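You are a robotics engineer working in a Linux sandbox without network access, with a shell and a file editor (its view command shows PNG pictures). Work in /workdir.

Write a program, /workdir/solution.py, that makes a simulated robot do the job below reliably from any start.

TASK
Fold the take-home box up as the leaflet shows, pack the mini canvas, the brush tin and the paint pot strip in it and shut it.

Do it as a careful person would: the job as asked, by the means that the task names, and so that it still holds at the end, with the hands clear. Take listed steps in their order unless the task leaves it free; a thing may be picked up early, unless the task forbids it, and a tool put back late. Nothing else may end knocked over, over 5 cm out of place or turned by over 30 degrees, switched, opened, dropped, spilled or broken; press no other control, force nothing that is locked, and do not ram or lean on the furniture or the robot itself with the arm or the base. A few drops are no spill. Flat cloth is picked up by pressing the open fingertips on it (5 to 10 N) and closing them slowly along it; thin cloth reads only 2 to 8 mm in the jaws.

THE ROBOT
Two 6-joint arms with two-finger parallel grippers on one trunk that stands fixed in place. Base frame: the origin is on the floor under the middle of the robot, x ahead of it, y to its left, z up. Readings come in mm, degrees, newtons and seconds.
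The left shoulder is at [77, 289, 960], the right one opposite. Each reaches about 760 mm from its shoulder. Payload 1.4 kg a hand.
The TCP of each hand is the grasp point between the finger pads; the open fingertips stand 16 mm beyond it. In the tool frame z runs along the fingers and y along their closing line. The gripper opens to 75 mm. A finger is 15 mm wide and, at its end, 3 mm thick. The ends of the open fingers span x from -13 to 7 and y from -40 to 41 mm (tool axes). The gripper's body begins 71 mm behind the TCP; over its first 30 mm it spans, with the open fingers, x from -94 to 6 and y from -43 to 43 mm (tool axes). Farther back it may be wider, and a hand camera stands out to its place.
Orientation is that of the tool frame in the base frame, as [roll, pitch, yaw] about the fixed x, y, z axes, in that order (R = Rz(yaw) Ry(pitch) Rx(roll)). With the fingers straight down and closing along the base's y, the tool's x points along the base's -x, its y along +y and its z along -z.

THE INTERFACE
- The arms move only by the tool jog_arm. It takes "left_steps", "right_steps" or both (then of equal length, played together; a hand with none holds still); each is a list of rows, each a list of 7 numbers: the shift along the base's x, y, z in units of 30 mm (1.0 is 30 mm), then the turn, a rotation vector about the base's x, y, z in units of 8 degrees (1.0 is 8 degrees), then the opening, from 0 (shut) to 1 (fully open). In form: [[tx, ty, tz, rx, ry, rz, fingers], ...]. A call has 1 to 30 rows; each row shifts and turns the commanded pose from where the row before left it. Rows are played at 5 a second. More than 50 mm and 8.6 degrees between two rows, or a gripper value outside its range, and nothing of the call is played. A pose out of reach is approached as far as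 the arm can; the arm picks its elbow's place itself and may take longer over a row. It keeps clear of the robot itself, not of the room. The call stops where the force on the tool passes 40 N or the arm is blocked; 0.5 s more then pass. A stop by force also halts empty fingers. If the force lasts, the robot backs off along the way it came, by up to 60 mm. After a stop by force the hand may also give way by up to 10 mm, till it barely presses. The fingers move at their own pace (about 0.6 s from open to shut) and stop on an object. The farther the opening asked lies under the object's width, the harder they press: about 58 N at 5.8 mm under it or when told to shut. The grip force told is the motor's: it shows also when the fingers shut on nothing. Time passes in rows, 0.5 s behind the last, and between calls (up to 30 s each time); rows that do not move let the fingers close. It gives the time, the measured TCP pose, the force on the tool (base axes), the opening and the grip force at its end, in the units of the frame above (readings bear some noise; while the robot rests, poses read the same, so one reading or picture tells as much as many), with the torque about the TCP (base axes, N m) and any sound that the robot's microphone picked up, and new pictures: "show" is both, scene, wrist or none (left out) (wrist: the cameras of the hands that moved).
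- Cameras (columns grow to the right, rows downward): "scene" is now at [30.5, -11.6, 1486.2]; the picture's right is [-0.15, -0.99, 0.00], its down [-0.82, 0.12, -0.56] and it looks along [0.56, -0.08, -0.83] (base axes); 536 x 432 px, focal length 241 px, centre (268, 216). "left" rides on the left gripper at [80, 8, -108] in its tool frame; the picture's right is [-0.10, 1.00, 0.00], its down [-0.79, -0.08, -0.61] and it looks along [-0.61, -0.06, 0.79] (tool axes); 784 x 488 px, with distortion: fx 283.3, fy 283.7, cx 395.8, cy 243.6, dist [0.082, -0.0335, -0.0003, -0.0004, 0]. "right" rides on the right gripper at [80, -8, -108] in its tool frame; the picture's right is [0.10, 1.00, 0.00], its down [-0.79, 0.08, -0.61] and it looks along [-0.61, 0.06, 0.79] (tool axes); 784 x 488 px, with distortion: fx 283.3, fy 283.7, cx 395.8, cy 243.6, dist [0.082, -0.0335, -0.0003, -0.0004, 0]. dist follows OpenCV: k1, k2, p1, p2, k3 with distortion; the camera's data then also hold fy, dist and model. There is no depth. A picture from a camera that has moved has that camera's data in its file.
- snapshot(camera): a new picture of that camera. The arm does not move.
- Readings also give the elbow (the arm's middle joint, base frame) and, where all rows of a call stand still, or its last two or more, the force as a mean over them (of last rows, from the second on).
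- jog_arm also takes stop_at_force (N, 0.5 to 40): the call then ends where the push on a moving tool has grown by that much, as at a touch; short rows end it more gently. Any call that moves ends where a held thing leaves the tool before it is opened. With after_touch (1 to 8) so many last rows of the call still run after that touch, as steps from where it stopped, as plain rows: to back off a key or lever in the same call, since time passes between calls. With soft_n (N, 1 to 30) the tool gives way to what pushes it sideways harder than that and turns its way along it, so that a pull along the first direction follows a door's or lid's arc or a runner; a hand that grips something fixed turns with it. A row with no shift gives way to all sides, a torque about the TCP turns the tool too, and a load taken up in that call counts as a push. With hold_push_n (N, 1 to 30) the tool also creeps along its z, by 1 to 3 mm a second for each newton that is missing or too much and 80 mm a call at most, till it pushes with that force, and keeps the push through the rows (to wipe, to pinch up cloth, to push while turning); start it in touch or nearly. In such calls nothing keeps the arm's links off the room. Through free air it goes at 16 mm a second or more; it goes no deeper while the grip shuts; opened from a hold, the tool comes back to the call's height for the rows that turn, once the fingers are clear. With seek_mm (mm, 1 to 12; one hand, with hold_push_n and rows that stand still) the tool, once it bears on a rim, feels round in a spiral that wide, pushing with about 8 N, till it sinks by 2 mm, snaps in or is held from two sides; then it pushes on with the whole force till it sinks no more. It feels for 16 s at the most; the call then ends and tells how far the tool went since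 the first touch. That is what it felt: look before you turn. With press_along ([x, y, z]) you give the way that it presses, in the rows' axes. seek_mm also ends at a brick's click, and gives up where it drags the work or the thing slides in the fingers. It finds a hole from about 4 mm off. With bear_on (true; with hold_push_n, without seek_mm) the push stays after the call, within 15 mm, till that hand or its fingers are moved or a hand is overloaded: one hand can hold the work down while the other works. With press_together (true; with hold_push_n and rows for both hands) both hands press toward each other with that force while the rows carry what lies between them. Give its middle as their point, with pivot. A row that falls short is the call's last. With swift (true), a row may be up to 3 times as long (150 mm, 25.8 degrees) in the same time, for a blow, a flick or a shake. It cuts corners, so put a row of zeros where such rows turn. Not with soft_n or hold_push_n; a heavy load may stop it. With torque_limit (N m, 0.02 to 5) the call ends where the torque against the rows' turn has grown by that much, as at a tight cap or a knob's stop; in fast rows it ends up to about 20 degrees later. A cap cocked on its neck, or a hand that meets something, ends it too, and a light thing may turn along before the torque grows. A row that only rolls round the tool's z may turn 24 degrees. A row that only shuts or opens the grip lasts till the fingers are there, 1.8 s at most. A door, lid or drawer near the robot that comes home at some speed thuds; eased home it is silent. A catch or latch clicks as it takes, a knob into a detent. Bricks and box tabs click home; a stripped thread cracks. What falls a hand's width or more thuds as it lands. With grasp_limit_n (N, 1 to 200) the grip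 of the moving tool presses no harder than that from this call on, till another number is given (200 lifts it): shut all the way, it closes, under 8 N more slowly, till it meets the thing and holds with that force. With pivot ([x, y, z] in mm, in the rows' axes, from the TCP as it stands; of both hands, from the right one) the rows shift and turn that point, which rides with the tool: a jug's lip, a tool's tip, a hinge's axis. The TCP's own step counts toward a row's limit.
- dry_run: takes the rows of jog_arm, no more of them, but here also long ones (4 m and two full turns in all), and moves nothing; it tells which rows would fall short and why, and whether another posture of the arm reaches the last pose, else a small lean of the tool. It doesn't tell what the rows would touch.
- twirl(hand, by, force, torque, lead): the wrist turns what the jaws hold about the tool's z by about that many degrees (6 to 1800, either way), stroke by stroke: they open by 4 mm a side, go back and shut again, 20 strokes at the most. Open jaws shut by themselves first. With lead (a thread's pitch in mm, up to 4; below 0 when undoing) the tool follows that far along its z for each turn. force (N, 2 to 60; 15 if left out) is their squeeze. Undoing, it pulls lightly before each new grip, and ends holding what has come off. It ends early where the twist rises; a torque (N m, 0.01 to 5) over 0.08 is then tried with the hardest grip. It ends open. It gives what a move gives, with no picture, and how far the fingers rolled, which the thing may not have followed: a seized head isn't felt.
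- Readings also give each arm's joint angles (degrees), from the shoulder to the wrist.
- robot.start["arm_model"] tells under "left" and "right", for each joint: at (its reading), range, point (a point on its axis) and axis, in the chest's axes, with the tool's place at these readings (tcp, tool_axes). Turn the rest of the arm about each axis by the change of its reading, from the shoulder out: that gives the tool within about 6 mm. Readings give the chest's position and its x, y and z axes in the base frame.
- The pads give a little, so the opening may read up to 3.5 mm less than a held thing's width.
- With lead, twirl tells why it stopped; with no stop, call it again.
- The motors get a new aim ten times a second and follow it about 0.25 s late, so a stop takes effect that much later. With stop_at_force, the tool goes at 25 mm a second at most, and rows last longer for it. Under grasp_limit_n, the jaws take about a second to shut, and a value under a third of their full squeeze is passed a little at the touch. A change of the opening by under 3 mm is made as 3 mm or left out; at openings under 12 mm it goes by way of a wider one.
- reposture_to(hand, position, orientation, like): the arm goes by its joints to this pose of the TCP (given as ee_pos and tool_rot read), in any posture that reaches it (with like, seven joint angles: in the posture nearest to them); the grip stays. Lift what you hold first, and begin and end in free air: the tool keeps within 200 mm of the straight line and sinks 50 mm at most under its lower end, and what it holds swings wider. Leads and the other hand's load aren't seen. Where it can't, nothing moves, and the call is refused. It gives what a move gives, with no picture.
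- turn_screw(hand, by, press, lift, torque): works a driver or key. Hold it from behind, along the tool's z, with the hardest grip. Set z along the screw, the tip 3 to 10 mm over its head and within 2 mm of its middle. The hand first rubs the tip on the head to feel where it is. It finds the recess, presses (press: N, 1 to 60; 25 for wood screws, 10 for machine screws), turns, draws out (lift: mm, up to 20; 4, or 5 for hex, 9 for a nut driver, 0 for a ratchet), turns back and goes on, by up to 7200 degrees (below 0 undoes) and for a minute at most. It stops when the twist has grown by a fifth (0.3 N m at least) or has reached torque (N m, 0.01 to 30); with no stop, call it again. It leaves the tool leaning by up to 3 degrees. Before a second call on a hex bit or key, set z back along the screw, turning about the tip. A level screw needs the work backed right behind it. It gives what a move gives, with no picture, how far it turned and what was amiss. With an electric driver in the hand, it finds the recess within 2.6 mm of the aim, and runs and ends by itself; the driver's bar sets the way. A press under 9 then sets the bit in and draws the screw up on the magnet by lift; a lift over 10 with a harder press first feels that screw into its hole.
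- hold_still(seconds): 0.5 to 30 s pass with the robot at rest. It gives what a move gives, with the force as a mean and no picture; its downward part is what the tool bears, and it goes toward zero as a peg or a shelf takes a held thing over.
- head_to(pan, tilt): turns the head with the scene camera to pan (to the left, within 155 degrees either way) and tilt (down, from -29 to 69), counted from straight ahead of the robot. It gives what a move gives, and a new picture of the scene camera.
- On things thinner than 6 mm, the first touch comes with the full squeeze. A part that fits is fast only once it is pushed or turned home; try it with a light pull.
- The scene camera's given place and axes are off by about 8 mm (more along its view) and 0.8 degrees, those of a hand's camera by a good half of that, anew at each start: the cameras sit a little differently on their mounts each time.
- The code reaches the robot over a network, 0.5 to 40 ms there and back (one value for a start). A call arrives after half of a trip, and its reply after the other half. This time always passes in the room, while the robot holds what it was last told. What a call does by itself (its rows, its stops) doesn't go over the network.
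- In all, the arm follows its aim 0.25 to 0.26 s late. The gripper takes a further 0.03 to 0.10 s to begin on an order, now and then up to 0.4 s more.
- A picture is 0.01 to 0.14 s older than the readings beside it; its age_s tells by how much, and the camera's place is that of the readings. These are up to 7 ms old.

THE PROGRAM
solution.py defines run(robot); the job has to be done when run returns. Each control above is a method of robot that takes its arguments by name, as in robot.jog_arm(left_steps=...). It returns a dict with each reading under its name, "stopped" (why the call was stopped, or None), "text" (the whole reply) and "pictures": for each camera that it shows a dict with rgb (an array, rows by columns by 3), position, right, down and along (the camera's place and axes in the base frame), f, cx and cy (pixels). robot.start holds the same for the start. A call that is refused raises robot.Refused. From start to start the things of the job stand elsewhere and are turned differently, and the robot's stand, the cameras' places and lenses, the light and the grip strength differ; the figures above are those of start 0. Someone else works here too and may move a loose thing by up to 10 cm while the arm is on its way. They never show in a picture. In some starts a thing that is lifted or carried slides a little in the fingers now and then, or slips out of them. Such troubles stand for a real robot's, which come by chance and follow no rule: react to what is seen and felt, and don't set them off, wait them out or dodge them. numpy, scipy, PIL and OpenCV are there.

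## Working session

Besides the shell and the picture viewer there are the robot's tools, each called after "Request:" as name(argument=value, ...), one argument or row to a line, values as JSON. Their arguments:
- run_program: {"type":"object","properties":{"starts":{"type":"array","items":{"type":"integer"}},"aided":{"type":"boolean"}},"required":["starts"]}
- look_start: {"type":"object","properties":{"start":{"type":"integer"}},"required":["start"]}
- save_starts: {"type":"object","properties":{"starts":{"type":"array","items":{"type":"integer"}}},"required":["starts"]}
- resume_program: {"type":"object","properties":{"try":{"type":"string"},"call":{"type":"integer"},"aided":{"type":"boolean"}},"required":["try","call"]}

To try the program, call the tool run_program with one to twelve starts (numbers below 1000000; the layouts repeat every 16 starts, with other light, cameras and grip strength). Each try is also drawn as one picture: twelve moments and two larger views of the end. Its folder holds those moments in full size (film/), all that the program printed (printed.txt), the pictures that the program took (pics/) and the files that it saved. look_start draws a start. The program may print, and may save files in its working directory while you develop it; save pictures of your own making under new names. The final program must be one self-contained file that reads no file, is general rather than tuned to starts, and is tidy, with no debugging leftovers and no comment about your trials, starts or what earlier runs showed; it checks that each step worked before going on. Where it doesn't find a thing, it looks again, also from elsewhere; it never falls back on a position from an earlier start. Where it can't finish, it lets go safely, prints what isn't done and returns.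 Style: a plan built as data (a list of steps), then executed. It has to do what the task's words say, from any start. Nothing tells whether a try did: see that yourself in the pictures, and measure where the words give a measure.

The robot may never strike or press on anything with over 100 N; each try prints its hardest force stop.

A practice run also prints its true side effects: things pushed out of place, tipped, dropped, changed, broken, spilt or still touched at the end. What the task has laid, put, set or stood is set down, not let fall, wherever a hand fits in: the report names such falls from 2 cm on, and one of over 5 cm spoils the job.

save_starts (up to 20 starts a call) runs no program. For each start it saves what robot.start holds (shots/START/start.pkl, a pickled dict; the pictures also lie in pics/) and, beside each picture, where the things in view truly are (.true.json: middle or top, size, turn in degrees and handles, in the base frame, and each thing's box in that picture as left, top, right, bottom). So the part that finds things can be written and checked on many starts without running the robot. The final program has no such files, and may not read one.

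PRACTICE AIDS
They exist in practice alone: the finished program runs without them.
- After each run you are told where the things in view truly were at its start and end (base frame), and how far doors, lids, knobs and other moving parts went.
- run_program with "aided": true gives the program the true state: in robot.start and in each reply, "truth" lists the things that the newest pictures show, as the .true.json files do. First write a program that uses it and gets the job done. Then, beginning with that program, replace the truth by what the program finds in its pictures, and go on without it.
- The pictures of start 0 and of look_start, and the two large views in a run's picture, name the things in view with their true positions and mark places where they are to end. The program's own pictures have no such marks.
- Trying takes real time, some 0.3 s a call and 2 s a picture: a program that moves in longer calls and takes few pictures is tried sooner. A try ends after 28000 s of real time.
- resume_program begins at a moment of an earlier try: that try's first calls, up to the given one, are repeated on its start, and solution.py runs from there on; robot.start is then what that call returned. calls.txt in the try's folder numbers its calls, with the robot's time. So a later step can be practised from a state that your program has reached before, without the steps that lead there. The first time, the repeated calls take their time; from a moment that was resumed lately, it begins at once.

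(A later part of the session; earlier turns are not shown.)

```bash
cd /workdir; ls runs | tail -8; wc -l src/*.py; wc -l runs/079_start*/log.txt
```

```text
077_start0
077_start12
077_start14
078_start14
079_start14
079_start3
079_start6
079_start9
   347 src/arm.py
    48 src/cam.py
    21 src/const.py
     1 src/cur.py
    71 src/devjob.py
     4 src/head.py
   421 src/job1.py
   248 src/job2.py
   114 src/job3.py
    71 src/kin.py
    26 src/load.py
   108 src/mock.py
    77 src/model.py
    30 src/plan.py
    18 src/plan0.py
     1 src/resume.py
   238 src/see.py
    62 src/spy.py
    16 src/t1.py
    19 src/t2.py
    17 src/t3.py
    67 src/things.py
  2025 total
  339 runs/079_start14/log.txt
  275 runs/079_start3/log.txt
  215 runs/079_start6/log.txt
  117 runs/079_start9/log.txt
  946 total
```

```bash
cd /workdir/src; cat const.py plan0.py plan.py
```

```text
WORK_Y, WORK_YAW = -160.0, 182.0
# Where the hands look at the flat blank from: place in its frame, outward tilt, roll.
SIGHTINGS = {
    'right': [((20, 100, 100), 10, 0), ((60, 0, 90), 25, 70), ((20, 30, 90), 15, -70), ((60, 160, 90), -10, 0)],
    'left': [((30, -20, 110), 0, -30), ((20, -70, 100), 15, -90), ((60, -70, 90), 5, 30), ((70, -130, 90), 0, -30)],
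}

PACK_Y = -90.0
# Panels that are creased against the table: middle of the hinge, way out from it, width, the box's best x and its least way in from the table's edge.
FLAPS = {
    'sideN': ((86.4, 0), (1, 0), 53.3, (405, 100)), 'sideF': ((-86.4, 0), (-1, 0), 53.3, (375, 58)),
    'wingN': ((82.5, 215), (1, 0), 43.5, (405, 100)), 'wingF': ((-82.5, 215), (-1, 0), 43.5, (375, 58)),
    'flap': ((0, 316), (0, 1), 45.0, (385, 70)),
}
PRESS, ROLL_TORQUE, PINCH, SQUEEZE, PULL = 20.0, 250.0, 22, 9, 5.0
# Where the things go in the box (x in its frame).
SLOTS = {'brush tin': 13.0, 'mini canvas': -39.0, 'paint pot strip': 53.0}
# Ways to grip a thing, the plainest first: askew to it, pitched along it, rolled, the hand's way round.
GRIPS = sorted(product((0, 15, -15, 30, -30, 45, -45), (0, 8, -8, 15, -15, 22, -22, 30, -30, 37, -37), (0, 8, -8), (0, 180)),
               key=lambda g: 0.7 * abs(g[0]) + abs(g[1]) + 2 * abs(g[2]))
CLOSING = (60, 50, 40, 30, 22, 15, 8, 0, 0, 0, 0)
Step = namedtuple('Step', 'what action args done tries', defaults=((), None, 3))

def perform(job, step):
    """Tries a step until its check passes."""
    trouble = 'it did not come out right'
    for _ in range(step.tries):
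        if step.done and step.done(job):
            return
        try:
            step.action(job, *step.args)
            if not step.done:
                return
        except Trouble as reason:
            trouble = reason
            job.tell(f'TROUBLE {reason}')
            job.start_over()
    if not (step.done and step.done(job)):
        raise Trouble(trouble)

def bending(what, action, name, rest, least, tries):
    return Step(what, action, (name, rest), lambda job: job.bent(**{name: least}), tries)

PLAN = [
    Step('find the blank and the things to pack', Job.survey),
    Step('find the hands', Job.find_hands),
    Step('make room', Job.make_room, done=lambda job: not job.in_the_way(), tries=4),
    Step('lay the blank straight', Job.lay_straight),
    Step('calibrate the left hand', Job.calibrate, ('left',)),
    Step('calibrate the right hand', Job.calibrate, ('right',)),
    bending('fold the far side up', Job.crease, 'sideF', 80, 70, 12),
    bending('fold the near side up', Job.crease, 'sideN', 80, 70, 12),
    bending('turn the near back ear in', Job.tuck, 'bearN', 95, 78, 4),
    bending('turn the far back ear in', Job.tuck, 'bearF', 95, 78, 4),
    bending('turn the far front ear in', Job.tuck, 'fearF', 84, 68, 4),
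    bending('turn the near front ear in', Job.tuck, 'fearN', 82, 68, 4),
    Step('crease the wall top', Job.bend_top, done=lambda job: job.box.angle['top'] + job.box.angle['inner'] > 32, tries=4),
    Step('fold the front wall up and roll it over the ears', Job.roll_front, done=lambda job: job.bent(front=80, inner=75), tries=4),
    Step('click the tabs into their slots', Job.click, done=lambda job: job.rig.clicks >= 2, tries=4),
    bending('fold the far wing in', Job.crease, 'wingF', 93, 85, 12),
    bending('fold the near wing in', Job.crease, 'wingN', 93, 85, 12),
    bending('fold the flap in', Job.crease, 'flap', 55, 38, 12),
    bending('keep the near back ear in', Job.tuck, 'bearN', 96, 88, 2),
    bending('keep the far back ear in', Job.tuck, 'bearF', 96, 88, 2),
    Step('bring the tub within reach of both hands', Job.present),
    *(Step(f'pack the {name}', Job.pack, (name,), lambda job, name=name: job.packed(name), 5) for name in SLOTS),
    Step('fold the back wall up', Job.raise_lid, done=lambda job: job.bent(back=18)),
    Step('shut the lid', Job.shut_lid, done=lambda job: job.box.angle['back'] + job.box.angle['lid'] > 174, tries=4),
]
```

```bash
cd /workdir/src; cat job1.py
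```

```text
def sin(deg):
    return np.sin(np.radians(deg))

def cos(deg):
    return np.cos(np.radians(deg))

def lean(deg, toward):
    """The fingers' direction when they are tilted from straight down so as to point that way."""
    return sin(deg) * unit([*toward, 0]) - cos(deg) * Z

def waypoint(tip, R, opening=None, pushes=(), twist=(0, 0, 0)):
    """A waypoint from the place between the fingertips and the (point, force) pairs that the hand is to exert."""
    p = np.array(tip, float) - R @ TIP
    force = sum((np.array(f, float) for _, f in pushes), np.zeros(3))
    moment = sum((np.cross(at - p, f) for at, f in pushes), np.array(twist, float))
    return p, R, opening, np.r_[force, moment]

class Worker:
    """Keeps track of the box and brings the hands to it."""

    def __init__(self, rig):
        self.rig = rig
        self.box = None
        self.busy, self.held = set(), None
        self.head_error = np.zeros(6)
        self.items, self.views = {}, {}
        self.near = self.back = self.end = None

    def pose(self, *args, **more):
        """A waypoint given in the box's frame."""
        p, R, opening, wrench = waypoint(*args, **more)
        Q = self.box.R
        return self.box.t + Q @ p, Q @ R, opening, np.r_[Q @ wrench[:3], Q @ wrench[3:]]

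    def here(self, h):
        arm = self.rig.arm[h]
        return arm.true(arm.goal, 0 * arm.goal)

    def easiest(self, h, plan, choices):
        """The first of the choices whose waypoints the arm reaches with room to spare."""
        slacks = []
        for choice in choices:
            way = plan(choice)
            p, R = way[0][:2]
            slacks.append(self.rig.arm[h].slack([(np.r_[p[:2], max(p[2], TABLE + 95)], R)] + way[::max(1, len(way) // 4)] + way[-1:]))
            if slacks[-1] > 6:
                break
        if max(slacks) < 3: print('   tight', h, np.argmax(slacks), round(max(slacks)))  # DEV
        return choices[int(np.argmax(slacks))]

    def rise(self, *hands, height=110):
        """Lifts hands straight up; one that is stretched out too far for that goes the rest of the way by its shoulder."""
        for h in hands:
            arm, (p, R) = self.rig.arm[h], self.here(h)
            if p[2] < TABLE + height + 10:
                ups = [(np.r_[p[:2], z], Q) for z in np.linspace(TABLE + height + 16, p[2], 4)[:3] for Q in (R, tool(-Z, R[:, 0]))]
                up = next((up for up in ups if arm.slack([between((p, R), up, s) for s in (0.25, 0.5, 0.75, 1)], arm.goal) > 2), None)
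                if up is not None:
                    self.rig.move({h: [up]})
                path = [arm.goal]
                while arm.true(path[-1])[0][2] < TABLE + height + 10:
                    path.append(path[-1] - [0, 2.5, 0, 0, 0, 0])
                if path[1:]:
                    self.rig.play({h: [(q, arm.opening, np.zeros(6)) for q in path[1:]]})

    def send(self, goals, within=25):
        """Takes hands up from the work and through the air to these poses."""
        goals = {h: g for h, g in goals.items() if np.linalg.norm(self.here(h)[0] - g[0]) > within}
        if goals:
            self.rise(*goals, height=max(110, self.box_height() + 15))
            self.rig.swing(goals)
            self.busy -= set(goals)

    def box_height(self):
        return 0 if self.box is None else max(self.box.point(n, [0, y, 0])[2] for n, y in (('flap', 361), ('flap', 316), ('inner', -203), ('top', -148)))

    def park(self, *hands):
        self.send({h: (np.array([290.0, 400 if h == 'left' else -440, 930]), DOWN, 75) for h in hands})

    def watch(self, *hands):
        goals = {}
        for h in hands:
            x, y = self.box.place[:2]
            p = np.array([min(x - 80, 380), max(y + 230, 40), 960] if h == 'left' else [min(x - 50, 410), y - 70, 975])
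            p[2] = max(p[2], TABLE + self.box_height() + 50)
            turns = [tool(lean(k, (0, -1) if h == 'left' else (1, 1)), -X) for k in (0, 8, 16, 24)]
            goals[h] = (p, self.easiest(h, lambda R: [(p, R)], turns), 75)
        self.send(goals)

    def leaning(self, h, at):
        """Fingers down, but pointing outward as far as the distance from the arm's base asks."""
        out = at[:2] - self.rig.arm[h].kin.point[0][:2]
        return tool(lean(np.interp(np.linalg.norm(out), [180, 270, 410, 670], [-25, 0, 0, 45]), out), [*-out, 0])

    def view(self, name, doubt=None):
        cam = self.rig.picture(name)
        if name == 'scene':
            cam.nudge(self.head_error)
            for arm in self.rig.arm.values():
                arm.hide(cam)
        doubt = doubt or ((0.02, 0.2) if name == 'scene' else (1.2, 4.0) if name in self.busy else (0.8, 3.0))
        self.views[name] = View(cam, np.array([450, -100, TABLE]) if self.box is None else self.box.t, doubt)
        return self.views[name]

    def track(self, views, loose, span, guess=()):
        """Fits the box to some pictures; loose gives the ranges of the hinges that may have moved."""
        box = Box(*self.box.place, {**self.box.angle, **dict(guess)})
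        known = ~on_panels([n for name in loose for n in carried(name)])
        box.place += search_place(box, views, known, span, span / 3.5)
        fit = Fit(box, views)
        fit.refine((6, 4), known)
        for name in HINGES:
            if name in loose:
                fit.loosen(name, *loose[name])
        fit.refine((4, 3))
        for name in HINGES:
            if name != 'top' and fit.unexplained(name):
                self.tell(f'unexplained {name} {box.angle[name]:.0f}')
                fit.loosen(name, max(-10, box.angle[name] - 45), box.angle[name] + 45)
                fit.refine((3,))
        fit.refine((2,))
        return fit

    def look(self, *hands, guesses=(), **loose):
        """Finds the box afresh with the head's camera and the hands'; a free hand looks from above."""
        for attempt in range(3):
            self.watch(*[h for h in hands if h not in self.busy])
            views = [self.view(name) for name in (*hands, 'scene')]
            for span in (30, 120):
                fits = [self.track(deepcopy(views), {}, span, guess) for guess in guesses] + [self.track(deepcopy(views), loose, span)]
                fit = max(fits, key=lambda fit: fit.hits @ fit.share)
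                if fit.hits.sum() > 70 and np.average(fit.share, weights=fit.hits / (fit.share + 0.01) + 1) > 0.6 - 0.05 * attempt:
                    self.box = fit.box
                    for k, h in enumerate(hands):
                        if fit.share[k] > 0.6 and h not in self.busy:
                            self.rig.arm[h].learn(fit.views[k].cam, fit.camera_spread(k))
                    self.tell('look', fit=fit)
                    return
                self.tell(f'poor {span}', fit=fit)
            hands = HANDS
            loose = {**{n: (a - 30, a + 30) for n, a in self.box.angle.items() if a > 8 and n not in ('back', 'lid')}, **loose}
        raise Trouble('the box is not to be seen')

    def register(self, h, view, rough=False):
        """Learns where a hand truly is from its picture of the box; tells whether the picture showed the box as expected."""
        box = Box(*self.box.place, self.box.angle)
        if rough:
            *shift, turn = search_place(box, [view], True, 60, 12)
            arm = view.cam.pivot - box.t
            view.cam.nudge(np.r_[0, 0, -turn, rot(Z, -turn) @ (arm - [*shift, 0]) - arm])
        fit = Fit(box, [view], (0.1, 0.1, 0.03))
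        fit.refine((20, 14, 10, 6, 4, 3, 2) if rough else (8, 6, 4, 3, 2))
        good = fit.hits[0] > 20 and fit.share[0] > 0.55
        self.tell('aim' if good else 'poor aim', h=h, fit=fit)
        if good:
            self.rig.arm[h].learn(view.cam, fit.camera_spread(0))
        return good or fit.hits[0] < 20 * fit.share[0]

    def approach(self, h, goal, opening=75, clear=70, gap=8, check=True):
        """Brings a hand to rest just over a waypoint, after a look from on high that the box is still there."""
        p, R = goal[:2]
        clear += max(0, max(-(part @ R[2]).min() for part in hand_parts(opening)) - 16)
        here = self.rig.arm[h].true()
        if np.linalg.norm(here[0] - p) > 60 or np.linalg.norm(rotvec(R @ here[1].T)) > 35:
            self.rise(h, height=clear)
            self.rig.swing({h: (np.r_[p[:2], max(p[2] + gap, TABLE + clear + 16)], R, opening)})
        if check and not self.register(h, self.view(h, (1.0, 3.0))):
            self.confirm()
        self.busy.add(h)
        self.rig.go(h, p + gap * Z, R, opening, settle=1)

    def confirm(self):
        """Makes sure with the head's camera that nobody has moved the box."""
        fit = self.track([self.view('scene')], {}, 30)
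        if fit.hits[0] > 30 and (fit.share[0] < 0.45 or np.linalg.norm(fit.box.t - self.box.t) > 7):
            raise Trouble('the box has moved')

    def holds(self, h, width):
        """Whether the fingers have shut on something of about this width."""
        return max(0.8, 0.6 * width - 2) < self.rig.arm[h].gap < 1.15 * width + 4

    def lift_off(self, h):
        self.rise(h, height=72)
        self.busy.discard(h)

    def let_go(self, h, opening=44, back=0):
        """Takes the push off a hand, opens it and lifts it clear."""
        p, R = self.here(h)
        opening = min(75, max(opening, self.rig.arm[h].opening))
        self.rig.move({h: [(p, R)] + [(p, R, opening)] * 4 + [(p - back * R[:, 2], R)]}, grasp_limit_n=200)
        self.lift_off(h)

    def free_hands(self):
        for h in sorted(self.busy, reverse=True):
            self.let_go(h, self.rig.arm[h].gap + 15 if self.rig.arm[h].gap > 0.8 else 0)

    def start_over(self):
        """Frees both hands after some trouble and looks how things stand."""
        self.free_hands()
        self.park('left')
        if self.box is not None:
            self.look('right', **{n: (a - 30, a + 30) for n, a in self.box.angle.items() if a > 8 and n not in ('back', 'lid')})

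    def survey(self):
        """Finds the blank, the things to pack and the free part of the table."""
        self.park(*HANDS)
        view = self.view('scene', (0.5, 10.0))
        box = find_blank(view)
        if box is None:
            raise Trouble('the blank is not to be seen')
        fit = Fit(box, [view])
        fit.refine((12, 8, 5, 3, 3))
        if fit.share[0] < 0.7:
            raise Trouble('the blank does not look flat')
        self.box, self.head_error = box, self.head_error + fit.moved[-6:]
        self.find_items(view, ITEMS)
        self.near, self.back, self.end = find_table(view, box, self.items)
        self.tell(f'table {self.near} {self.back} {self.end}', fit=fit)

    def find_items(self, view, names):
        for name in names:
            place = find_item(view, name)
            for p in ([330, 150, 990], [420, 300, 960], [330, 0, 990]):
                if place is None:
                    self.send({'left': (np.array(p, float), tool(lean(12, (1, -0.5)), -X), 75)})
                    place = find_item(self.view('left'), name)
            if place is None:
                raise Trouble(f'the {name} is not to be seen')
            self.items[name] = place

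    def find_hands(self):
        """Gives each arm's model a first sighting of the blank."""
        self.watch(*HANDS)
        for h in HANDS:
            if not self.register(h, self.view(h, (4.0, 12.0)), rough=True) or not self.rig.arm[h].seen:
                raise Trouble(f'the {h} hand does not see the blank')

    def calibrate(self, h):
        """Looks at the flat blank from several postures, to learn the arm's errors and where its fingertips are."""
        arm, pictures = self.rig.arm[h], []
        self.park('left' if h == 'right' else 'right')
        for at, tilt, roll in SIGHTINGS[h]:
            p = self.box.t + self.box.R @ at
            R = self.easiest(h, lambda R: [(p, R)], [rot(np.cross(self.leaning(h, p)[:, 0], -Z), -k) @ self.leaning(h, p) @ rot(Z, roll) for k in (tilt, 0, 10)])
            self.rise(h)
            self.rig.swing({h: (p, R, 75)})
            view = self.view(h, (2.5, 8.0))
            self.register(h, view, rough=len(pictures) < 2)
            pictures.append(view.cam.rgb)
        cam = self.rig.picture(h)
        cam.rgb = np.max(pictures, 0)
        mount = find_tips(cam, *arm.true(), arm.gap)
        self.tell(f'mount {mount} was {arm.mount_t}')
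        if mount is not None and np.linalg.norm(mount - arm.mount_t) < 16:
            arm.mount_t = mount
            arm.refit()
            arm.refit()

    def shove(self, paths, opening, press, turning=True, check=True):
        """Presses fingertips on something flat and slides it; paths: hand -> points for its tips."""
        ways = {}
        for h, path in paths.items():
            farthest = max(path, key=lambda p: np.linalg.norm((p - self.rig.arm[h].kin.point[0])[:2]))
            turns = [self.leaning(h, p if turning else farthest) for p in path]
            pulls = [0.45 * unit(b - a + 1e-6) - Z for a, b in zip(path, path[1:])]
            ways[h] = [waypoint(path[0], turns[0], None, [(path[0], -press * k * Z)]) for k in (0, 1)]
            ways[h] += [waypoint(p, R, None, [(p, press * f)]) for p, R, f in zip(path, turns, pulls[:1] + pulls)]
            ways[h] += [waypoint(path[-1], turns[-1])]
            self.approach(h, ways[h][0], opening, check=check)
        self.rig.move({h: way[:2] for h, way in ways.items()}, speed=5)
        self.rig.move({h: way[2:] for h, way in ways.items()}, speed=12)
        self.rise(*paths, height=70)
        self.busy -= set(paths)

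    def lies_at(self, x, y, within=14, turn=7):
        return np.linalg.norm(self.box.place[:2] - [x, y]) < within and abs(self.box.place[2] - WORK_YAW) < turn

    def work_x(self, wish=400, margin=100):
        """How far off the box is to lie: on the table, clear of what stands behind, and otherwise as wished."""
        return max(self.near + margin, min(wish, self.back - 180))

    def front_place(self):
        """Where the box is to lie while its front is folded: the farther off, the more to the left."""
        x = self.work_x(385, 62)
        return x, WORK_Y + 0.8 * max(0, x - 385)

    def place(self, x, y, turn=7):
        """Slides the box to a place: with both hands if it has to turn as well, else with the right alone."""
        for _ in range(4):
            if self.lies_at(x, y, turn=turn):
                return
            start, goal = self.box.place, np.array([x, y, WORK_YAW])
            front = np.array([15, -150 if self.box.angle['front'] < 10 else -35, CARD])
            if abs(start[2] - WORK_YAW) >= turn and np.linalg.norm((self.box.t + self.box.R @ front - self.rig.arm['left'].kin.point[0])[:2]) < 620:
                boxes = [Box(*p) for p in np.linspace(start, goal, int(max(np.abs(goal - start) / [10, 10, 2])) + 2)]
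                self.shove({h: [b.t + b.R @ at for b in boxes] for h, at in (('right', [0, 160, CARD]), ('left', front))}, 0, 8)
                self.park('left')
            else:
                goal[2] = start[2]
                self.shove({'right': [b.t + b.R @ [0, 20, CARD] for b in (self.box, Box(*goal))]}, 75, 10, turning=False)
            self.box.place = goal
            self.look('right')
        if not self.lies_at(x, y, 30, turn + 5):
            raise Trouble('the box does not slide to its place')

    def lay_straight(self):
        self.place(self.work_x(), WORK_Y)
        fit = Fit(self.box, [self.view('scene', (0.3, 4.0))])
        fit.refine((4, 3, 2))
        self.head_error = self.head_error + fit.moved[-6:]

class Handler(Worker):
    """Moves the things that are to be packed."""

    def in_tub(self, place):
        return self.box.angle['front'] > 70 and np.abs((np.r_[place[:2], TABLE] - self.box.t) @ self.box.R).max() < 86

    def grasp(self, name, place, grip, opening=None, raised=0.0, press=0.0):
        """A waypoint with the fingers on either side of a thing."""
        skew, pitch, roll, flip = grip
        R = rot(Z, place[2] + skew + flip) @ rot(Y, pitch) @ rot(X, roll) @ DOWN
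        height = CARD * self.in_tub(place) + 5.5 + 5 * abs(sin(pitch)) + ITEMS[name][1] / 2 * abs(sin(roll))
        tip = np.r_[place[:2], TABLE + height + raised] + (11 - height) * np.r_[R[:2, 2], 0]
        return waypoint(tip, R, opening, [(tip, -press * Z)])

    def span(self, name, place, grip):
        """How wide the fingers open for a grip."""
        return ITEMS[name][1] / cos(grip[0]) + 18 * abs(sin(grip[0])) / cos(grip[0]) + (10 if self.in_tub(place) else 22)

    def can_grasp(self, h, name, place, grip):
        """Whether a hand reaches a thing so, without meeting the tub's walls."""
        way, opening = [self.grasp(name, place, grip, raised=z) for z in (70, 0)], self.span(name, place, grip)
        points = (np.vstack([finger_points(opening) + TIP, HAND_HULL]) @ way[1][1].T + way[1][0] - self.box.t) @ self.box.R
        walls = np.abs(points[points[:, 2] < 56, :2] - [0, 3]).max(1) - (87 if self.in_tub(place) else 97)
        clear = (walls < 0).all() if self.in_tub(place) else (walls > 0).all() or self.box.angle['front'] < 70
        return opening <= 75 and clear and self.rig.arm[h].slack(way) > 3

    def find_grip(self, h, name, goals):
        """A grip for a thing and the first of the goals that it can be carried to with that grip, or None."""
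        start, fits = tuple(self.items[name]), cache(lambda place, grip: self.can_grasp(h, name, place, grip))
        for goal, grip in product(goals, GRIPS):
            if fits(start, grip) and fits(goal, (0, *grip[1:])):
                ends = self.grasp(name, start, grip, raised=68), self.grasp(name, goal, (0, *grip[1:]), raised=68)
                if self.rig.arm[h].slack([between(*ends, s) for s in np.linspace(0, 1, 7)]) > 2:
                    return grip, goal
        return None

    def sight(self, h, name, place, grip):
        """Finds a thing with a hand's camera, near where it is thought to be, or else anywhere."""
        p, R = self.grasp(name, place, grip, raised=70)[:2]
        self.send({h: (p, R, 75)}, within=0)
        found = find_item(self.view(h), name, place, 45 if self.in_tub(place) else 130, CARD * self.in_tub(place))
        self.tell(f'sight {name} {None if found is None else found - place}')
        if found is None:
            self.park(*HANDS)
            self.find_items(self.view('scene'), [name])
        else:
            self.items[name] = found + [0, 0, 180 * np.round((place[2] - found[2]) / 180)]
        return found is not None and (np.abs(self.items[name] - place) < [20, 20, 10]).all()

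    def carry(self, h, name, goals):
        """Picks a thing up and sets it down at the first of the goals that the hand can do; tells whether there was one."""
        for _ in range(4):
            found = self.find_grip(h, name, goals)
            if found is None:
                return False
            self.park(*set(HANDS) - {h})
            if any(self.in_tub(place) for place in (self.items[name], found[1])):
                self.look(h)
            if self.sight(h, name, self.items[name], found[0]):
                break
        else:
            raise Trouble(f'the {name} is not where it seems')
        (grip, goal), start = found, self.items[name]
        held, opening, over = (0, *grip[1:]), self.span(name, start, grip), 68 if self.in_tub(goal) else 26
        self.tell(f'carry {h} {grip} to {np.round(goal)}', item=name)
        self.busy.add(h)
        self.rig.move({h: [self.grasp(name, start, grip, opening, z) for z in (60, 22)]}, settle=1)
        self.rig.move({h: [self.grasp(name, start, grip)]}, speed=8, settle=1)
        self.rig.move({h: [self.grasp(name, start, grip, 0)] * 10}, grasp_limit_n=25)
        self.tell('grip', h)
        way = [self.grasp(name, start, grip, raised=over), self.grasp(name, goal, held, raised=over)]
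        went = self.holds(h, ITEMS[name][1]) and self.rig.move({h: way[:1]}, speed=12) and self.rig.move({h: way[1:]}, speed=20, settle=1)
        if went and self.holds(h, ITEMS[name][1]):
            self.rig.move({h: [self.grasp(name, goal, held, raised=6)]}, speed=10, settle=1)
            self.rig.move({h: [self.grasp(name, goal, held, press=2)] * 3}, speed=4)
            self.tell('down', h)
            self.items[name] = np.array(goal, float)
        self.let_go(h, self.rig.arm[h].gap + 8)
        self.sight(h, name, self.items[name], held)
        self.tell('left it', item=name)
        return True

    def shift(self, name, to, facing=None):
        """The left hand takes a thing to a place on the table, or as near to it as it can, if need be pointing it at something."""
        start, base = self.items[name], self.rig.arm['left'].kin.point[0][:2]
        first = start[2] if facing is None else np.degrees(np.arctan2(*(to - facing)[::-1]))
        yaws = first + np.array([0, 180, 25, 205, -25, 155, 50, 230, -50, 130, 90, 270])
        if not self.carry('left', name, [(*spot, yaw) for spot in np.linspace(to, start[:2], 4)[:3] for yaw in yaws]):
            top = np.r_[start[:2], TABLE + ITEMS[name][2] + 2]
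            self.shove({'left': [top, top + np.r_[80 * unit(base - start[:2]), 0]]}, 0, 6, check=False)
            self.park('left')
            self.find_items(self.view('scene'), [name])

    def free_spot(self, name, wish, least_y):
        """The place nearest to the wish that is on the free part of the table and clear of the other things."""
        size = np.linalg.norm(ITEMS[name][:2]) / 2
        spots = np.mgrid[self.near + 70:self.back - 95:10, least_y:max(self.end - 75, least_y + 5):10].reshape(2, -1).T
        cost = np.linalg.norm(spots - wish, axis=1) + 2 * np.maximum(0, np.linalg.norm(spots - self.rig.arm['left'].kin.point[0][:2], axis=1) - 450)
        for other in set(self.items) - {name}:
            cost += 6 * np.maximum(0, size + np.linalg.norm(ITEMS[other][:2]) / 2 + 5 - np.linalg.norm(spots - self.items[other][:2], axis=1))
        return spots[cost.argmin()]

    def in_the_way(self):
        reach = {name: (footprint(name) @ rot(Z, yaw)[:2, :2].T)[:, 1].min() + y for name, (_, y, yaw) in self.items.items()}
        return sorted((name for name in reach if reach[name] < self.front_place()[1] + 255), key=lambda name: -self.items[name][1])

    def make_room(self):
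        """Takes the things that lie where the front is to be folded farther to the left."""
        for name in self.in_the_way():
            self.shift(name, self.free_spot(name, self.items[name][:2], self.front_place()[1] + 270 + np.linalg.norm(ITEMS[name][:2]) / 2))
```

```bash
cd /workdir/src; cat job2.py job3.py
```

```text
def overbend(rest):
    """How far a crease has to be bent so that it springs back to this angle."""
    return 22 + (rest - 6) / 0.61

class Folder(Handler):
    """Folds the blank into an open tub."""

    def roller(self, name, R0):
        """Waypoints for a hand with one fingertip on the card, d inside a crease, tilted about that tip."""
        hinge, out = (np.array([*v, 0.0]) for v in FLAPS[name][:2])
        axis, corner = np.cross(out, Z), 5 * abs(R0[2, 0])

        def at(d, tilt, gap, opening, press, twist=0.0, pull=0.0):
            inner = hinge - d * out + (CARD + corner * cos(tilt) + 2.5 * max(sin(tilt), 0)) * Z
            Q = rot(axis, tilt)
            return self.pose(inner + Q @ out * gap / 2, Q @ R0, opening, [(inner, -press * Z - pull * out)], axis * twist)
        return at

    def pinch_plan(self, name, aim, tilt, R0):
        """Pinches a flat panel between its crease and its edge and tips it up."""
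        at, w = self.roller(name, R0), FLAPS[name][2]

        def shut(gap, *rest):
            return at((gap - w) / 2 + 1, -3.5, gap, *rest)

        land = [shut(w + 13, w + 13, 0), shut(w + 13, w + 13, 10, -250), shut(w + 4, w + 3, 10, -250), shut(w + 4, None, PRESS, -500)]
        land += [shut(w + 1.5, w - 7, PRESS, -500)] * 5
        turn = [at(1, t, w + 1, w - 7, np.interp(t, [15, 40], [PRESS, 14]), min(420, 40 + 20 * t), 4) for t in np.linspace(3, tilt, int(tilt / 6) + 1)]
        back = [at(1, tilt, w + 1, w + 6, 8), at(3, tilt * 0.7, w + 8, 75, 3), at(8, 10, 75, 75, 0)]
        return land, turn, back, tilt + 3

    def roll_plan(self, name, aim, tilt, R0):
        """One fingertip holds the card down inside the crease while the other finger rolls the raised panel over."""
        at, w, start = self.roller(name, R0), FLAPS[name][2], self.box.angle[name]
        d = min(w - 5, 64 - w * cos(start))
        height = min(w * sin(start), w * sin(66) - d * sin(tilt))

        def rolled(phi):
            turn = np.degrees(np.arcsin((height + d * sin(phi)) / w))
            return phi + turn, min(75, w * cos(turn) + d * cos(phi) + 1.4 * sin(turn))

        first = rolled(0)[1]
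        land = [at(d, 0, 75, 75, 0), at(d, 0, 75, 75, PRESS)] + [at(d, 0, first, first - 4, PRESS, 0, PULL / 2)] * 5
        turn = []
        for phi in np.linspace(4, tilt, 10):
            angle, gap = rolled(phi)
            turn.append(at(d, phi, gap, gap - 4, PRESS, np.clip(60 + 15 * (angle - start), 0, ROLL_TORQUE), PULL))
        if angle - tilt > 45:
            angle = max(angle, min(aim, tilt + 90 + np.degrees(np.arcsin(max(0, d * cos(tilt) - 4) / w))))
            over = angle - tilt - 90
            last = d * cos(tilt) - w * sin(over) + 1.4 if over < 0 else (1.4 + d * sin(angle) + 3.3 * cos(angle)) / cos(over)
            turn += [at(d, tilt, g, g - 3, PRESS, ROLL_TORQUE, PULL * min(1, g / 25)) for g in np.linspace(gap, last, int((gap - last) / 3.2) + 1)[1:]]
            gap = last
        back = [at(d, tilt - (tilt - 10) * s, gap + (75 - gap) * s, gap + (75 - gap) * s, 10 - 7 * s, 200 - 200 * s) for s in np.linspace(0, 1, 8)[1:]]
        return land, turn, back + [at(d, 5, 75, 75, 0)], angle

    def crease(self, name, rest):
        """One stroke of the right hand that bends a side, a wing or the flap farther up."""
        self.free_hands()
        self.park('left')
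        self.place(self.work_x(*FLAPS[name][3]), WORK_Y)
        h, out, flat = 'right', [*FLAPS[name][1], 0], self.box.angle[name] < 15
        aim = min(overbend(rest), 137 if name.startswith('side') else 166)
        plan, slants, tilts = (self.pinch_plan, [0], (56, 50, 44, 40, 35)) if flat else (self.roll_plan, [0, 15, -15, 28, -28], (44, 40, 35, 30, 25))
        options = []
        for tilt, slant, side in product(tilts, slants, (1, -1)):
            land, turn, back, angle = plan(name, aim, tilt, rot(out, slant) @ tool(-Z, side * np.cross(out, Z)))
            slack = self.rig.arm[h].slack([land[0], turn[-1]])
            options.append((min(angle, aim) - abs(angle - aim) / 9 - tilt / 4 - abs(slant) / 3 + min(slack, 8) - 200 * (slack < 2), land, turn, back, angle, tilt, slant, side))
        _, land, turn, back, *chosen = max(options, key=lambda option: option[0])
        self.tell(f'stroke {name} from {self.box.angle[name]:.0f}: {np.round(chosen)}')
        self.approach(h, land[0], land[0][2], gap=5)
        went = self.rig.move({h: land}, speed=6, grasp_limit_n=PINCH if flat else SQUEEZE) and self.rig.move({h: turn}, speed=20)
        self.tell('top', h)
        self.rig.wait(4)
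        if went and self.rig.move({h: back}, speed=15, grasp_limit_n=200):
            self.lift_off(h)
        else:
            self.let_go(h, self.rig.arm[h].gap + 15, back=40)
        self.look(h, **{name: (0, 110)})

    def hold(self, h, at, tilt, press):
        """Presses the flat card down with the shut fingers, leaning away from the other hand."""
        tip, toward = np.array([*at, CARD + 1]), 1 if h == 'left' else -1
        R = self.easiest(h, lambda R: [self.pose(tip, R)], [rot(Y, k) @ tool(lean(t, (0, toward)), X) for t in (tilt, tilt + 10) for k in (0, 10, 20, 30)])
        self.approach(h, self.pose(tip, R), 0, clear=80)
        self.rig.move({h: [self.pose(tip, R), self.pose(tip, R, None, [(tip, -press * Z)])]}, speed=5)
        self.tell('hold', h)

    def steady(self, x):
        """The left hand grips a side wall of the tub near the front and holds the tub down by it."""
        h, tip = 'left', np.array([x, -60, 40.0])
        R = self.easiest(h, lambda R: [self.pose(tip, R)], [rot(Y, k) @ tool(lean(44, (0, 1)), -Y) for k in (0, 6, 12)])
        self.approach(h, self.pose(tip, R), 44, clear=72, gap=0)
        self.rig.move({h: [self.pose(tip, R, g) for g in CLOSING if g < 44]}, grasp_limit_n=20)
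        self.rig.move({h: [self.pose(tip, R, None, [(tip, -8 * Z)])]}, grasp_limit_n=20)
        self.tell('steady', h)

    def secure(self, x):
        """Has the left hand hold the box, on the side that x tells."""
        formed = self.box.angle['front'] > 70
        if 'left' not in self.busy or self.held != (x, formed):
            self.free_hands()
            goal = self.work_x(395), self.box.place[1] if formed else WORK_Y - 1.4 * max(0, self.work_x(395) - 410)
            if not self.lies_at(*goal, within=22):
                self.park('left')
                self.place(*goal)
            self.park('right')
            if formed:
                self.steady(86.4 * x)
            else:
                self.hold('left', (55 * x, -188), 42, 18)
            self.held = (x, formed)

    def tuck(self, name, rest):
        """Grips an ear from above and turns it inward, far enough that it springs back to its place."""
        h, sx, sy, side = 'right', (1 if name[-1] == 'N' else -1), (1 if name[0] == 'b' else -1), 'side' + name[-1]
        self.secure(-sx if sy < 0 or self.box.angle['front'] > 70 else 1)
        start, aim = self.box.angle[name], overbend(rest) - 3

        def at(angle, grip, opening=0, torque=0):
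            facing, tilt, ahead = grip
            Q, t = frames({side: 89, name: max(angle, ahead)})[name]
            tip = Q @ [sx * 117, sy * (128 + 10 * facing), CARD / 2] + t
            R = Q @ tool([-sx * cos(tilt), sy * sin(tilt), 0], facing * sy * Y)
            return self.pose(tip, R, opening, twist=torque * sx * sy * Z)

        grips = [(facing, tilt, ahead) for tilt in (0, -12, 12) for ahead in (0, 12, 24) for facing in (-1, 1)]
        grip = self.easiest(h, lambda g: [at(a, g) for a in np.linspace(start, aim, 5)], grips)
        self.approach(h, at(start, grip), 70, clear=72, gap=0)
        self.rig.move({h: [at(start, grip, g) for g in CLOSING]}, grasp_limit_n=200)
        self.tell(f'grip {grip}', h)
        if self.holds(h, CARD) and self.rig.move({h: [at(a, grip, 0, min(170, 8 * (a - start))) for a in np.linspace(start, aim, 20)]}, speed=10, settle=1):
            self.tell('top', h)
            self.rig.wait(3)
            self.rig.move({h: [at(a, grip) for a in np.linspace(aim, rest, 6)]}, speed=15)
        self.let_go(h, 26)
        self.look(h, **{name: (-10, 120)})

    def prop(self):
        """The right hand lifts the blank by a side wall, so that the left fingers can go under the end of the front."""
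        def at(side, facing, opening, raised=0):
            S = rot(X, -raised)
            tip = self.box.point(side, [FLAPS[side][1][0] * 116, 10, CARD / 2], **{side: 88})
            return self.pose(S @ (tip - 361 * Y) + 361 * Y, S @ tool(-Z, facing * Y), opening)

        grip = self.easiest('right', lambda g: [at(*g, 0)], list(product(('sideN', 'sideF'), (1, -1))))
        under = [self.pose([18, y, 14], tool(lean(58, (0, 1)), X)) for y in (-228, -183)]
        self.approach('left', under[0], 0, clear=50, gap=2)
        self.approach('right', at(*grip, 50), 50, clear=72, gap=0)
        self.rig.move({'right': [at(*grip, g) for g in CLOSING if g < 50]}, grasp_limit_n=200)
        if not (self.holds('right', CARD) and self.rig.move({'right': [at(*grip, 0, 3.5)]}, speed=8, settle=1)):
            raise Trouble('the blank does not come up')
        self.tell('lifted', 'right')
        self.rig.move({'left': under[1:]}, speed=8, settle=1)
        self.tell('under', 'left')
        self.rig.move({'right': [at(*grip, 0, 2.5)]}, speed=8)
        self.let_go('right', 30)

    def bend_top(self):
        """Creases the wall top, with the front wall held flat."""
        h, R = 'left', tool(lean(58, (0, 1)), X)

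        def lift(top):
            Q, t = frames({'top': top})['inner']
            flat = np.array([18, -186, 0.0])
            local = flat + finger_points(0) @ R.T @ Q
            tip = Q @ (flat - local[inside(PANELS['inner'][3], local), 2].max() * Z) + t
            return self.pose(np.maximum(tip, [-999, -999, 12]), R, 0)

        self.free_hands()
        self.park(h)
        self.place(*self.front_place())
        self.prop()
        self.look('right', front=(-5, 25), top=(-5, 30), inner=(-5, 25))
        self.hold('right', (22, -124), 14, 18)
        self.rig.follow(h, [lift(a) for a in np.linspace(28, 88, 7)], 10, tries=2)
        self.tell('up', h)
        self.rig.wait(3)
        self.rig.move({h: [lift(a) for a in (70, 50, 30)]}, speed=15)
        self.let_go('right', 0)
        self.look('right', front=(-5, 25), top=(0, 90), inner=(-5, 25))

    def raise_front(self):
        """The left fingers push the front wall upright while the right hand holds the bottom down."""
        h, R = 'left', tool(lean(58, (0, 1)), X)

        def lift(front, out):
            return self.pose(np.maximum(self.box.point('front', [18, -91.6 - out, -4], front=front), [-99, -999, 9]), R, 0)

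        self.hold('right', (18, 20), 22, 22)
        if h not in self.busy:
            self.approach(h, lift(0, 100), 0, clear=90, gap=4)
        path = ((0, 68), (4, 62), (9, 58), (15, 54), (24, 50), (34, 48), (45, 46), (56, 45), (67, 45), (77, 45), (84, 45), (90, 45))
        self.rig.follow(h, [lift(*point) for point in path], 10, tries=2)
        self.tell('up', h)

    def roll_front(self):
        """Raises the front wall and rolls the wall top and the inner wall over the ears."""
        h, rest, upright = 'left', self.box.angle['top'] + self.box.angle['inner'], tool(-Z, X)

        def span(curl, opened=1.0, push=0, brace=0):
            top = min(curl, 92)
            upper = self.box.point('inner', [18, -187, -1], front=90, top=top, inner=curl - top)
            lower = self.box.point('front', [18, -np.interp(curl, [100, 135, 180], [136, 120, 112]), -1], front=90)
            Q, gap = rot(X, np.clip(np.degrees(np.arctan2(*(upper - lower)[:0:-1])), 0, 58)), opened * np.linalg.norm(upper - lower)
            return self.pose(lower + gap / 2 * Q @ Y, Q @ upright, gap, [(upper, push * unit([0, -0.42, -0.9])), (lower, brace * Y)])

        self.raise_front()
        self.ck('u')  # DEV
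        self.rig.move({h: [span(rest, s, 0, 3) for s in (0.2, 0.4, 0.6, 0.8, 1)]}, speed=8)
        self.tell('open', h, peek=True)
        for curl, push, brace in ((60, 1, 3), (75, 3, 2), (90, 5, 1), (100, 9, 0), (110, 12, 0), (120, 12, 0), (130, 9, 0), (145, 6, 0), (160, 4, 0), (170, 3, 0), (180, 3, 0)):
            self.rig.move({h: [span(max(curl, rest), 1, push, brace)] * 4}, speed=8)
            self.tell(f'curl {curl}', h, peek=True)
        self.rig.move({h: [self.pose([18, -83, 28], upright, 26)] * 4 + [self.pose([18, -82, 12], upright, 26)]}, speed=6, settle=1)
        self.tell('low', h, peek=True)
        for gap in (22, 18, 14, 10, 0):
            self.rig.move({h: [self.pose([18, -86, 9], upright, gap)] * 6})
        self.tell('shut', h, peek=True)
        self.let_go(h, 40)
        self.let_go('right', 0)
        self.park(h)
        self.look_at_front()

    def look_at_front(self):
        self.look('right', guesses=[dict(front=90, top=72, inner=106, sideN=89, sideF=89, fearN=90, fearF=90), dict(front=25, top=70, inner=10)],
                  front=(0, 95), top=(30, 110), inner=(0, 110))

    def click(self):
        """Squeezes the double wall at its foot and presses on its top with the palm, so that the tabs go into their slots."""
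        h = 'right'

        def at(z, tilt, opening, press=0):
            R, tip = tool(lean(tilt, (1, 0)), X), np.array([45, -88, z])
            return self.pose(tip, R, opening, [(tip + R @ [-82, 0, -76], -press * Z)])

        self.approach(h, at(60, 5, 30), 30, clear=80, gap=0)
        self.rig.move({h: [at(8, 5, 30)]}, speed=8, settle=1)
        self.rig.move({h: [at(8, 5, 0)] * 10}, grasp_limit_n=9)
        self.tell('shut', h, peek=True)
        for tilt, opening, press in ((12, 0, 0), (16, 0, 4), (19, 0, 10), (22, 0, 16), (22, 0, 22), (22, 0, 28), (22, 14, 28), (22, 20, 28), (22, 30, 28)):
            self.rig.move({h: [at(8, tilt, opening, press)] * 5}, speed=8)
            self.tell(f'a{tilt} g{opening} F{press}', h, peek=True)
        self.rig.move({h: [at(8, 22, 30), at(40, 10, 30)]}, speed=8, grasp_limit_n=200)
        self.lift_off(h)
        self.look_at_front()

class Job(Folder):
    """Packs the tub and shuts its lid."""

    def present(self):
        self.free_hands()
        self.park('left')
        self.place(self.work_x(385), PACK_Y)
        self.park('right')
        self.find_items(self.view('scene'), ITEMS)

    def packed(self, name):
        """Whether a thing lies in the tub, clear of where the wings and the flap will come."""
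        x, y, yaw = self.items[name]
        corners = ((np.c_[footprint(name), np.zeros(4)] @ rot(Z, yaw).T + [x, y, TABLE] - self.box.t) @ self.box.R)[:, :2]
        return np.abs(corners[:, 0]).max() < 75 and -70 < corners[:, 1].min() and corners[:, 1].max() < 88

    def pack(self, name):
        """Lays a thing in its slot; if neither hand can do it in one go, the left one brings it nearer first."""
        self.free_hands()
        x, y, _ = self.box.t + self.box.R @ [SLOTS[name], 14, 0]
        slot = [(x, y, self.box.place[2] + turn) for turn in (90, 270)]
        for _ in range(4):
            if any(self.carry(h, name, slot) for h in ('right', 'left')):
                return
            stage = np.array([max(self.near + 70, 330), self.box.place[1] + 175])
            self.shift(name, self.free_spot(name, stage, stage[1]), self.rig.arm['right'].kin.point[0][:2])
        raise Trouble(f'no hand gets the {name} into the box')

    def raise_lid(self):
        """Grips the flap and lifts the lid by it, which creases the back wall."""
        h, start = 'right', self.box.angle['back']

        def at(back, slant, opening=0, pull=0.0):
            Q, t = self.box.frames(back=back)['flap']
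            tip = Q @ [0, 342, CARD / 2] + t
            return self.pose(tip, rot(X, -0.08 * back) @ Q @ tool([-sin(slant), -cos(slant), 0], X), opening, [(tip, pull * Q[:, 1])])

        self.secure(1)
        aim, slant = self.easiest(h, lambda c: [at(a, c[1]) for a in np.linspace(start, c[0], 5)], list(product((88, 80, 72), (25, 35, 15, 45))))
        self.approach(h, at(start, slant, 40), 40, clear=66, gap=0)
        self.rig.move({h: [at(start, slant, g) for g in CLOSING if g < 40]}, grasp_limit_n=200)
        self.tell('grip', h)
        if self.holds(h, CARD) and self.rig.move({h: [at(a, slant, 0, min(2, a / 10)) for a in np.linspace(start, aim, 14)]}, speed=12, settle=1):
            self.tell('up', h, peek=True)
            self.rig.wait(3)
            self.rig.move({h: [at(a, slant) for a in np.linspace(aim, 38, 8)]}, speed=15)
            self.box.angle['back'] = 36
        self.let_go(h, 30, back=30)
        self.park(h)
        self.let_go('left')
        self.look('left', back=(0, 60), lid=(-8, 15))

    def lid_pose(self, back, lid, push=0.0, brace=0.0, away=0.0):
        """One finger against the lid's outer face; the other comes to lie behind the back wall as the lid shuts."""
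        total = back + lid
        Q, t = frames({'back': back, 'lid': lid})['lid']
        if total < 90:
            front = Q @ [0, 316, -2.5 - away] + t - 45 * Z
        else:
            front = Q @ [0, 144.4 + np.interp(total, [90, 115, 140, 158, 180], [126, 120, 70, 66, 72]), -2.5 - away] + t
        tilt = np.interp(total, [90, 140, 158, 180], [22, 38, 32.6, 12])
        rear = front + 75 * np.array([0, cos(tilt), -sin(tilt)])
        R = rot(X, -tilt) @ rot(Y, np.interp(total, [60, 130], [25, 0])) @ tool(-Z, X)
        return self.pose((front + rear) / 2, R, 75, [(front, push * Q[:, 2]), (rear, -brace * Y)])

    def paddle(self, y, slope=45, push=0.0):
        """The edges of the open left fingers as an upright face over the front wall."""
        return self.pose([0, y, 64], tool(lean(slope, (0, 1)), -Y), 75, [(np.array([0, y, 75]), push * Y)])

    def swing_lid(self):
        """The left fingers hold the tub down by its front wall while the right hand pushes the back wall upright and the lid over."""
        R, tip = tool(lean(58, (0, 1)), -Y), np.array([0, -80, 54.0])
        self.approach('left', self.pose(tip + 6 * Z, R), 75, clear=80, gap=4)
        self.rig.move({'left': [self.pose(tip, R), self.pose(tip, R, None, [(np.array([0, -88, 56]), -12 * Z)])]}, speed=6)
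        self.tell('block', 'left')
        back, lid = self.box.angle['back'], self.box.angle['lid']
        way = [*np.linspace((back, lid), (90, max(lid, 15)), 7), *np.linspace((90, max(lid, 15)), (90, 52), 7)[1:]]
        behind = max(0, self.box.point('flap', [0, 361, 0])[1] - self.box.point('flap', [0, 316, 0])[1]) + 18
        p, R = self.lid_pose(back, lid)[:2]
        self.approach('right', (p + self.box.R @ Y * behind, R), 75, clear=self.box_height() + 10, gap=0)
        for b, l in way:
            if not self.rig.move({'right': [self.lid_pose(b, l, np.interp(b + l, [back + lid, 115], [0, 2.5]))] * 2}, speed=10):
                raise Trouble('the lid does not swing over')
        self.tell('over', 'right', peek=True)

    def shut_lid(self):
        """Brings the lid down while the left fingers turn its flap in behind the front wall."""
        h = 'right'
        self.free_hands()
        self.swing_lid()
        self.ck('l')  # DEV
        self.rig.move({'left': [self.paddle(-84, 58), self.paddle(-125, 45), self.paddle(-122, 36)]}, speed=12, settle=1)
        self.rig.move({h: [self.lid_pose(90, 60, 3), self.lid_pose(90, 68, 3, 1)]}, speed=8, settle=1)
        self.tell('low', h, peek=True)
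        for y, slope in ((-112, 36), (-104, 38), (-95, 41), (-86, 44), (-80, 45)):
            self.rig.follow('left', [self.paddle(y, slope)], 6, speed=6, tries=2)
            self.tell(f'y{y}', 'left', peek=True)
        for lid, push in ((72, 5), (76, 6), (80, 8), (84, 9)):
            self.rig.move({h: [self.lid_pose(90, lid, push, 2)] * 3}, speed=6)
            self.tell(f'lid{lid}', h, peek=True)
        self.rig.move({'left': [self.paddle(-92), self.paddle(-130)], h: [self.lid_pose(90, 86, 8)]}, speed=6)
        for push in (10, 16):
            self.rig.move({h: [self.lid_pose(90, 91, push)] * 4}, speed=8)
            self.tell(f'F{push}', h, peek=True)
        self.rig.wait(3)
        self.rig.move({h: [self.lid_pose(90, 90), self.lid_pose(90, 90, away=70)]}, speed=8)
        self.box.angle.update(back=89, lid=92, flap=88, bearN=90, bearF=90)
        self.park(*HANDS)
        self.rig.wait(10)
        self.look('left', guesses=[dict(back=60, lid=30, flap=50)], back=(30, 92), lid=(0, 96))

    def bent(self, **least):
        return all(self.box.angle[name] > angle for name, angle in least.items())
```

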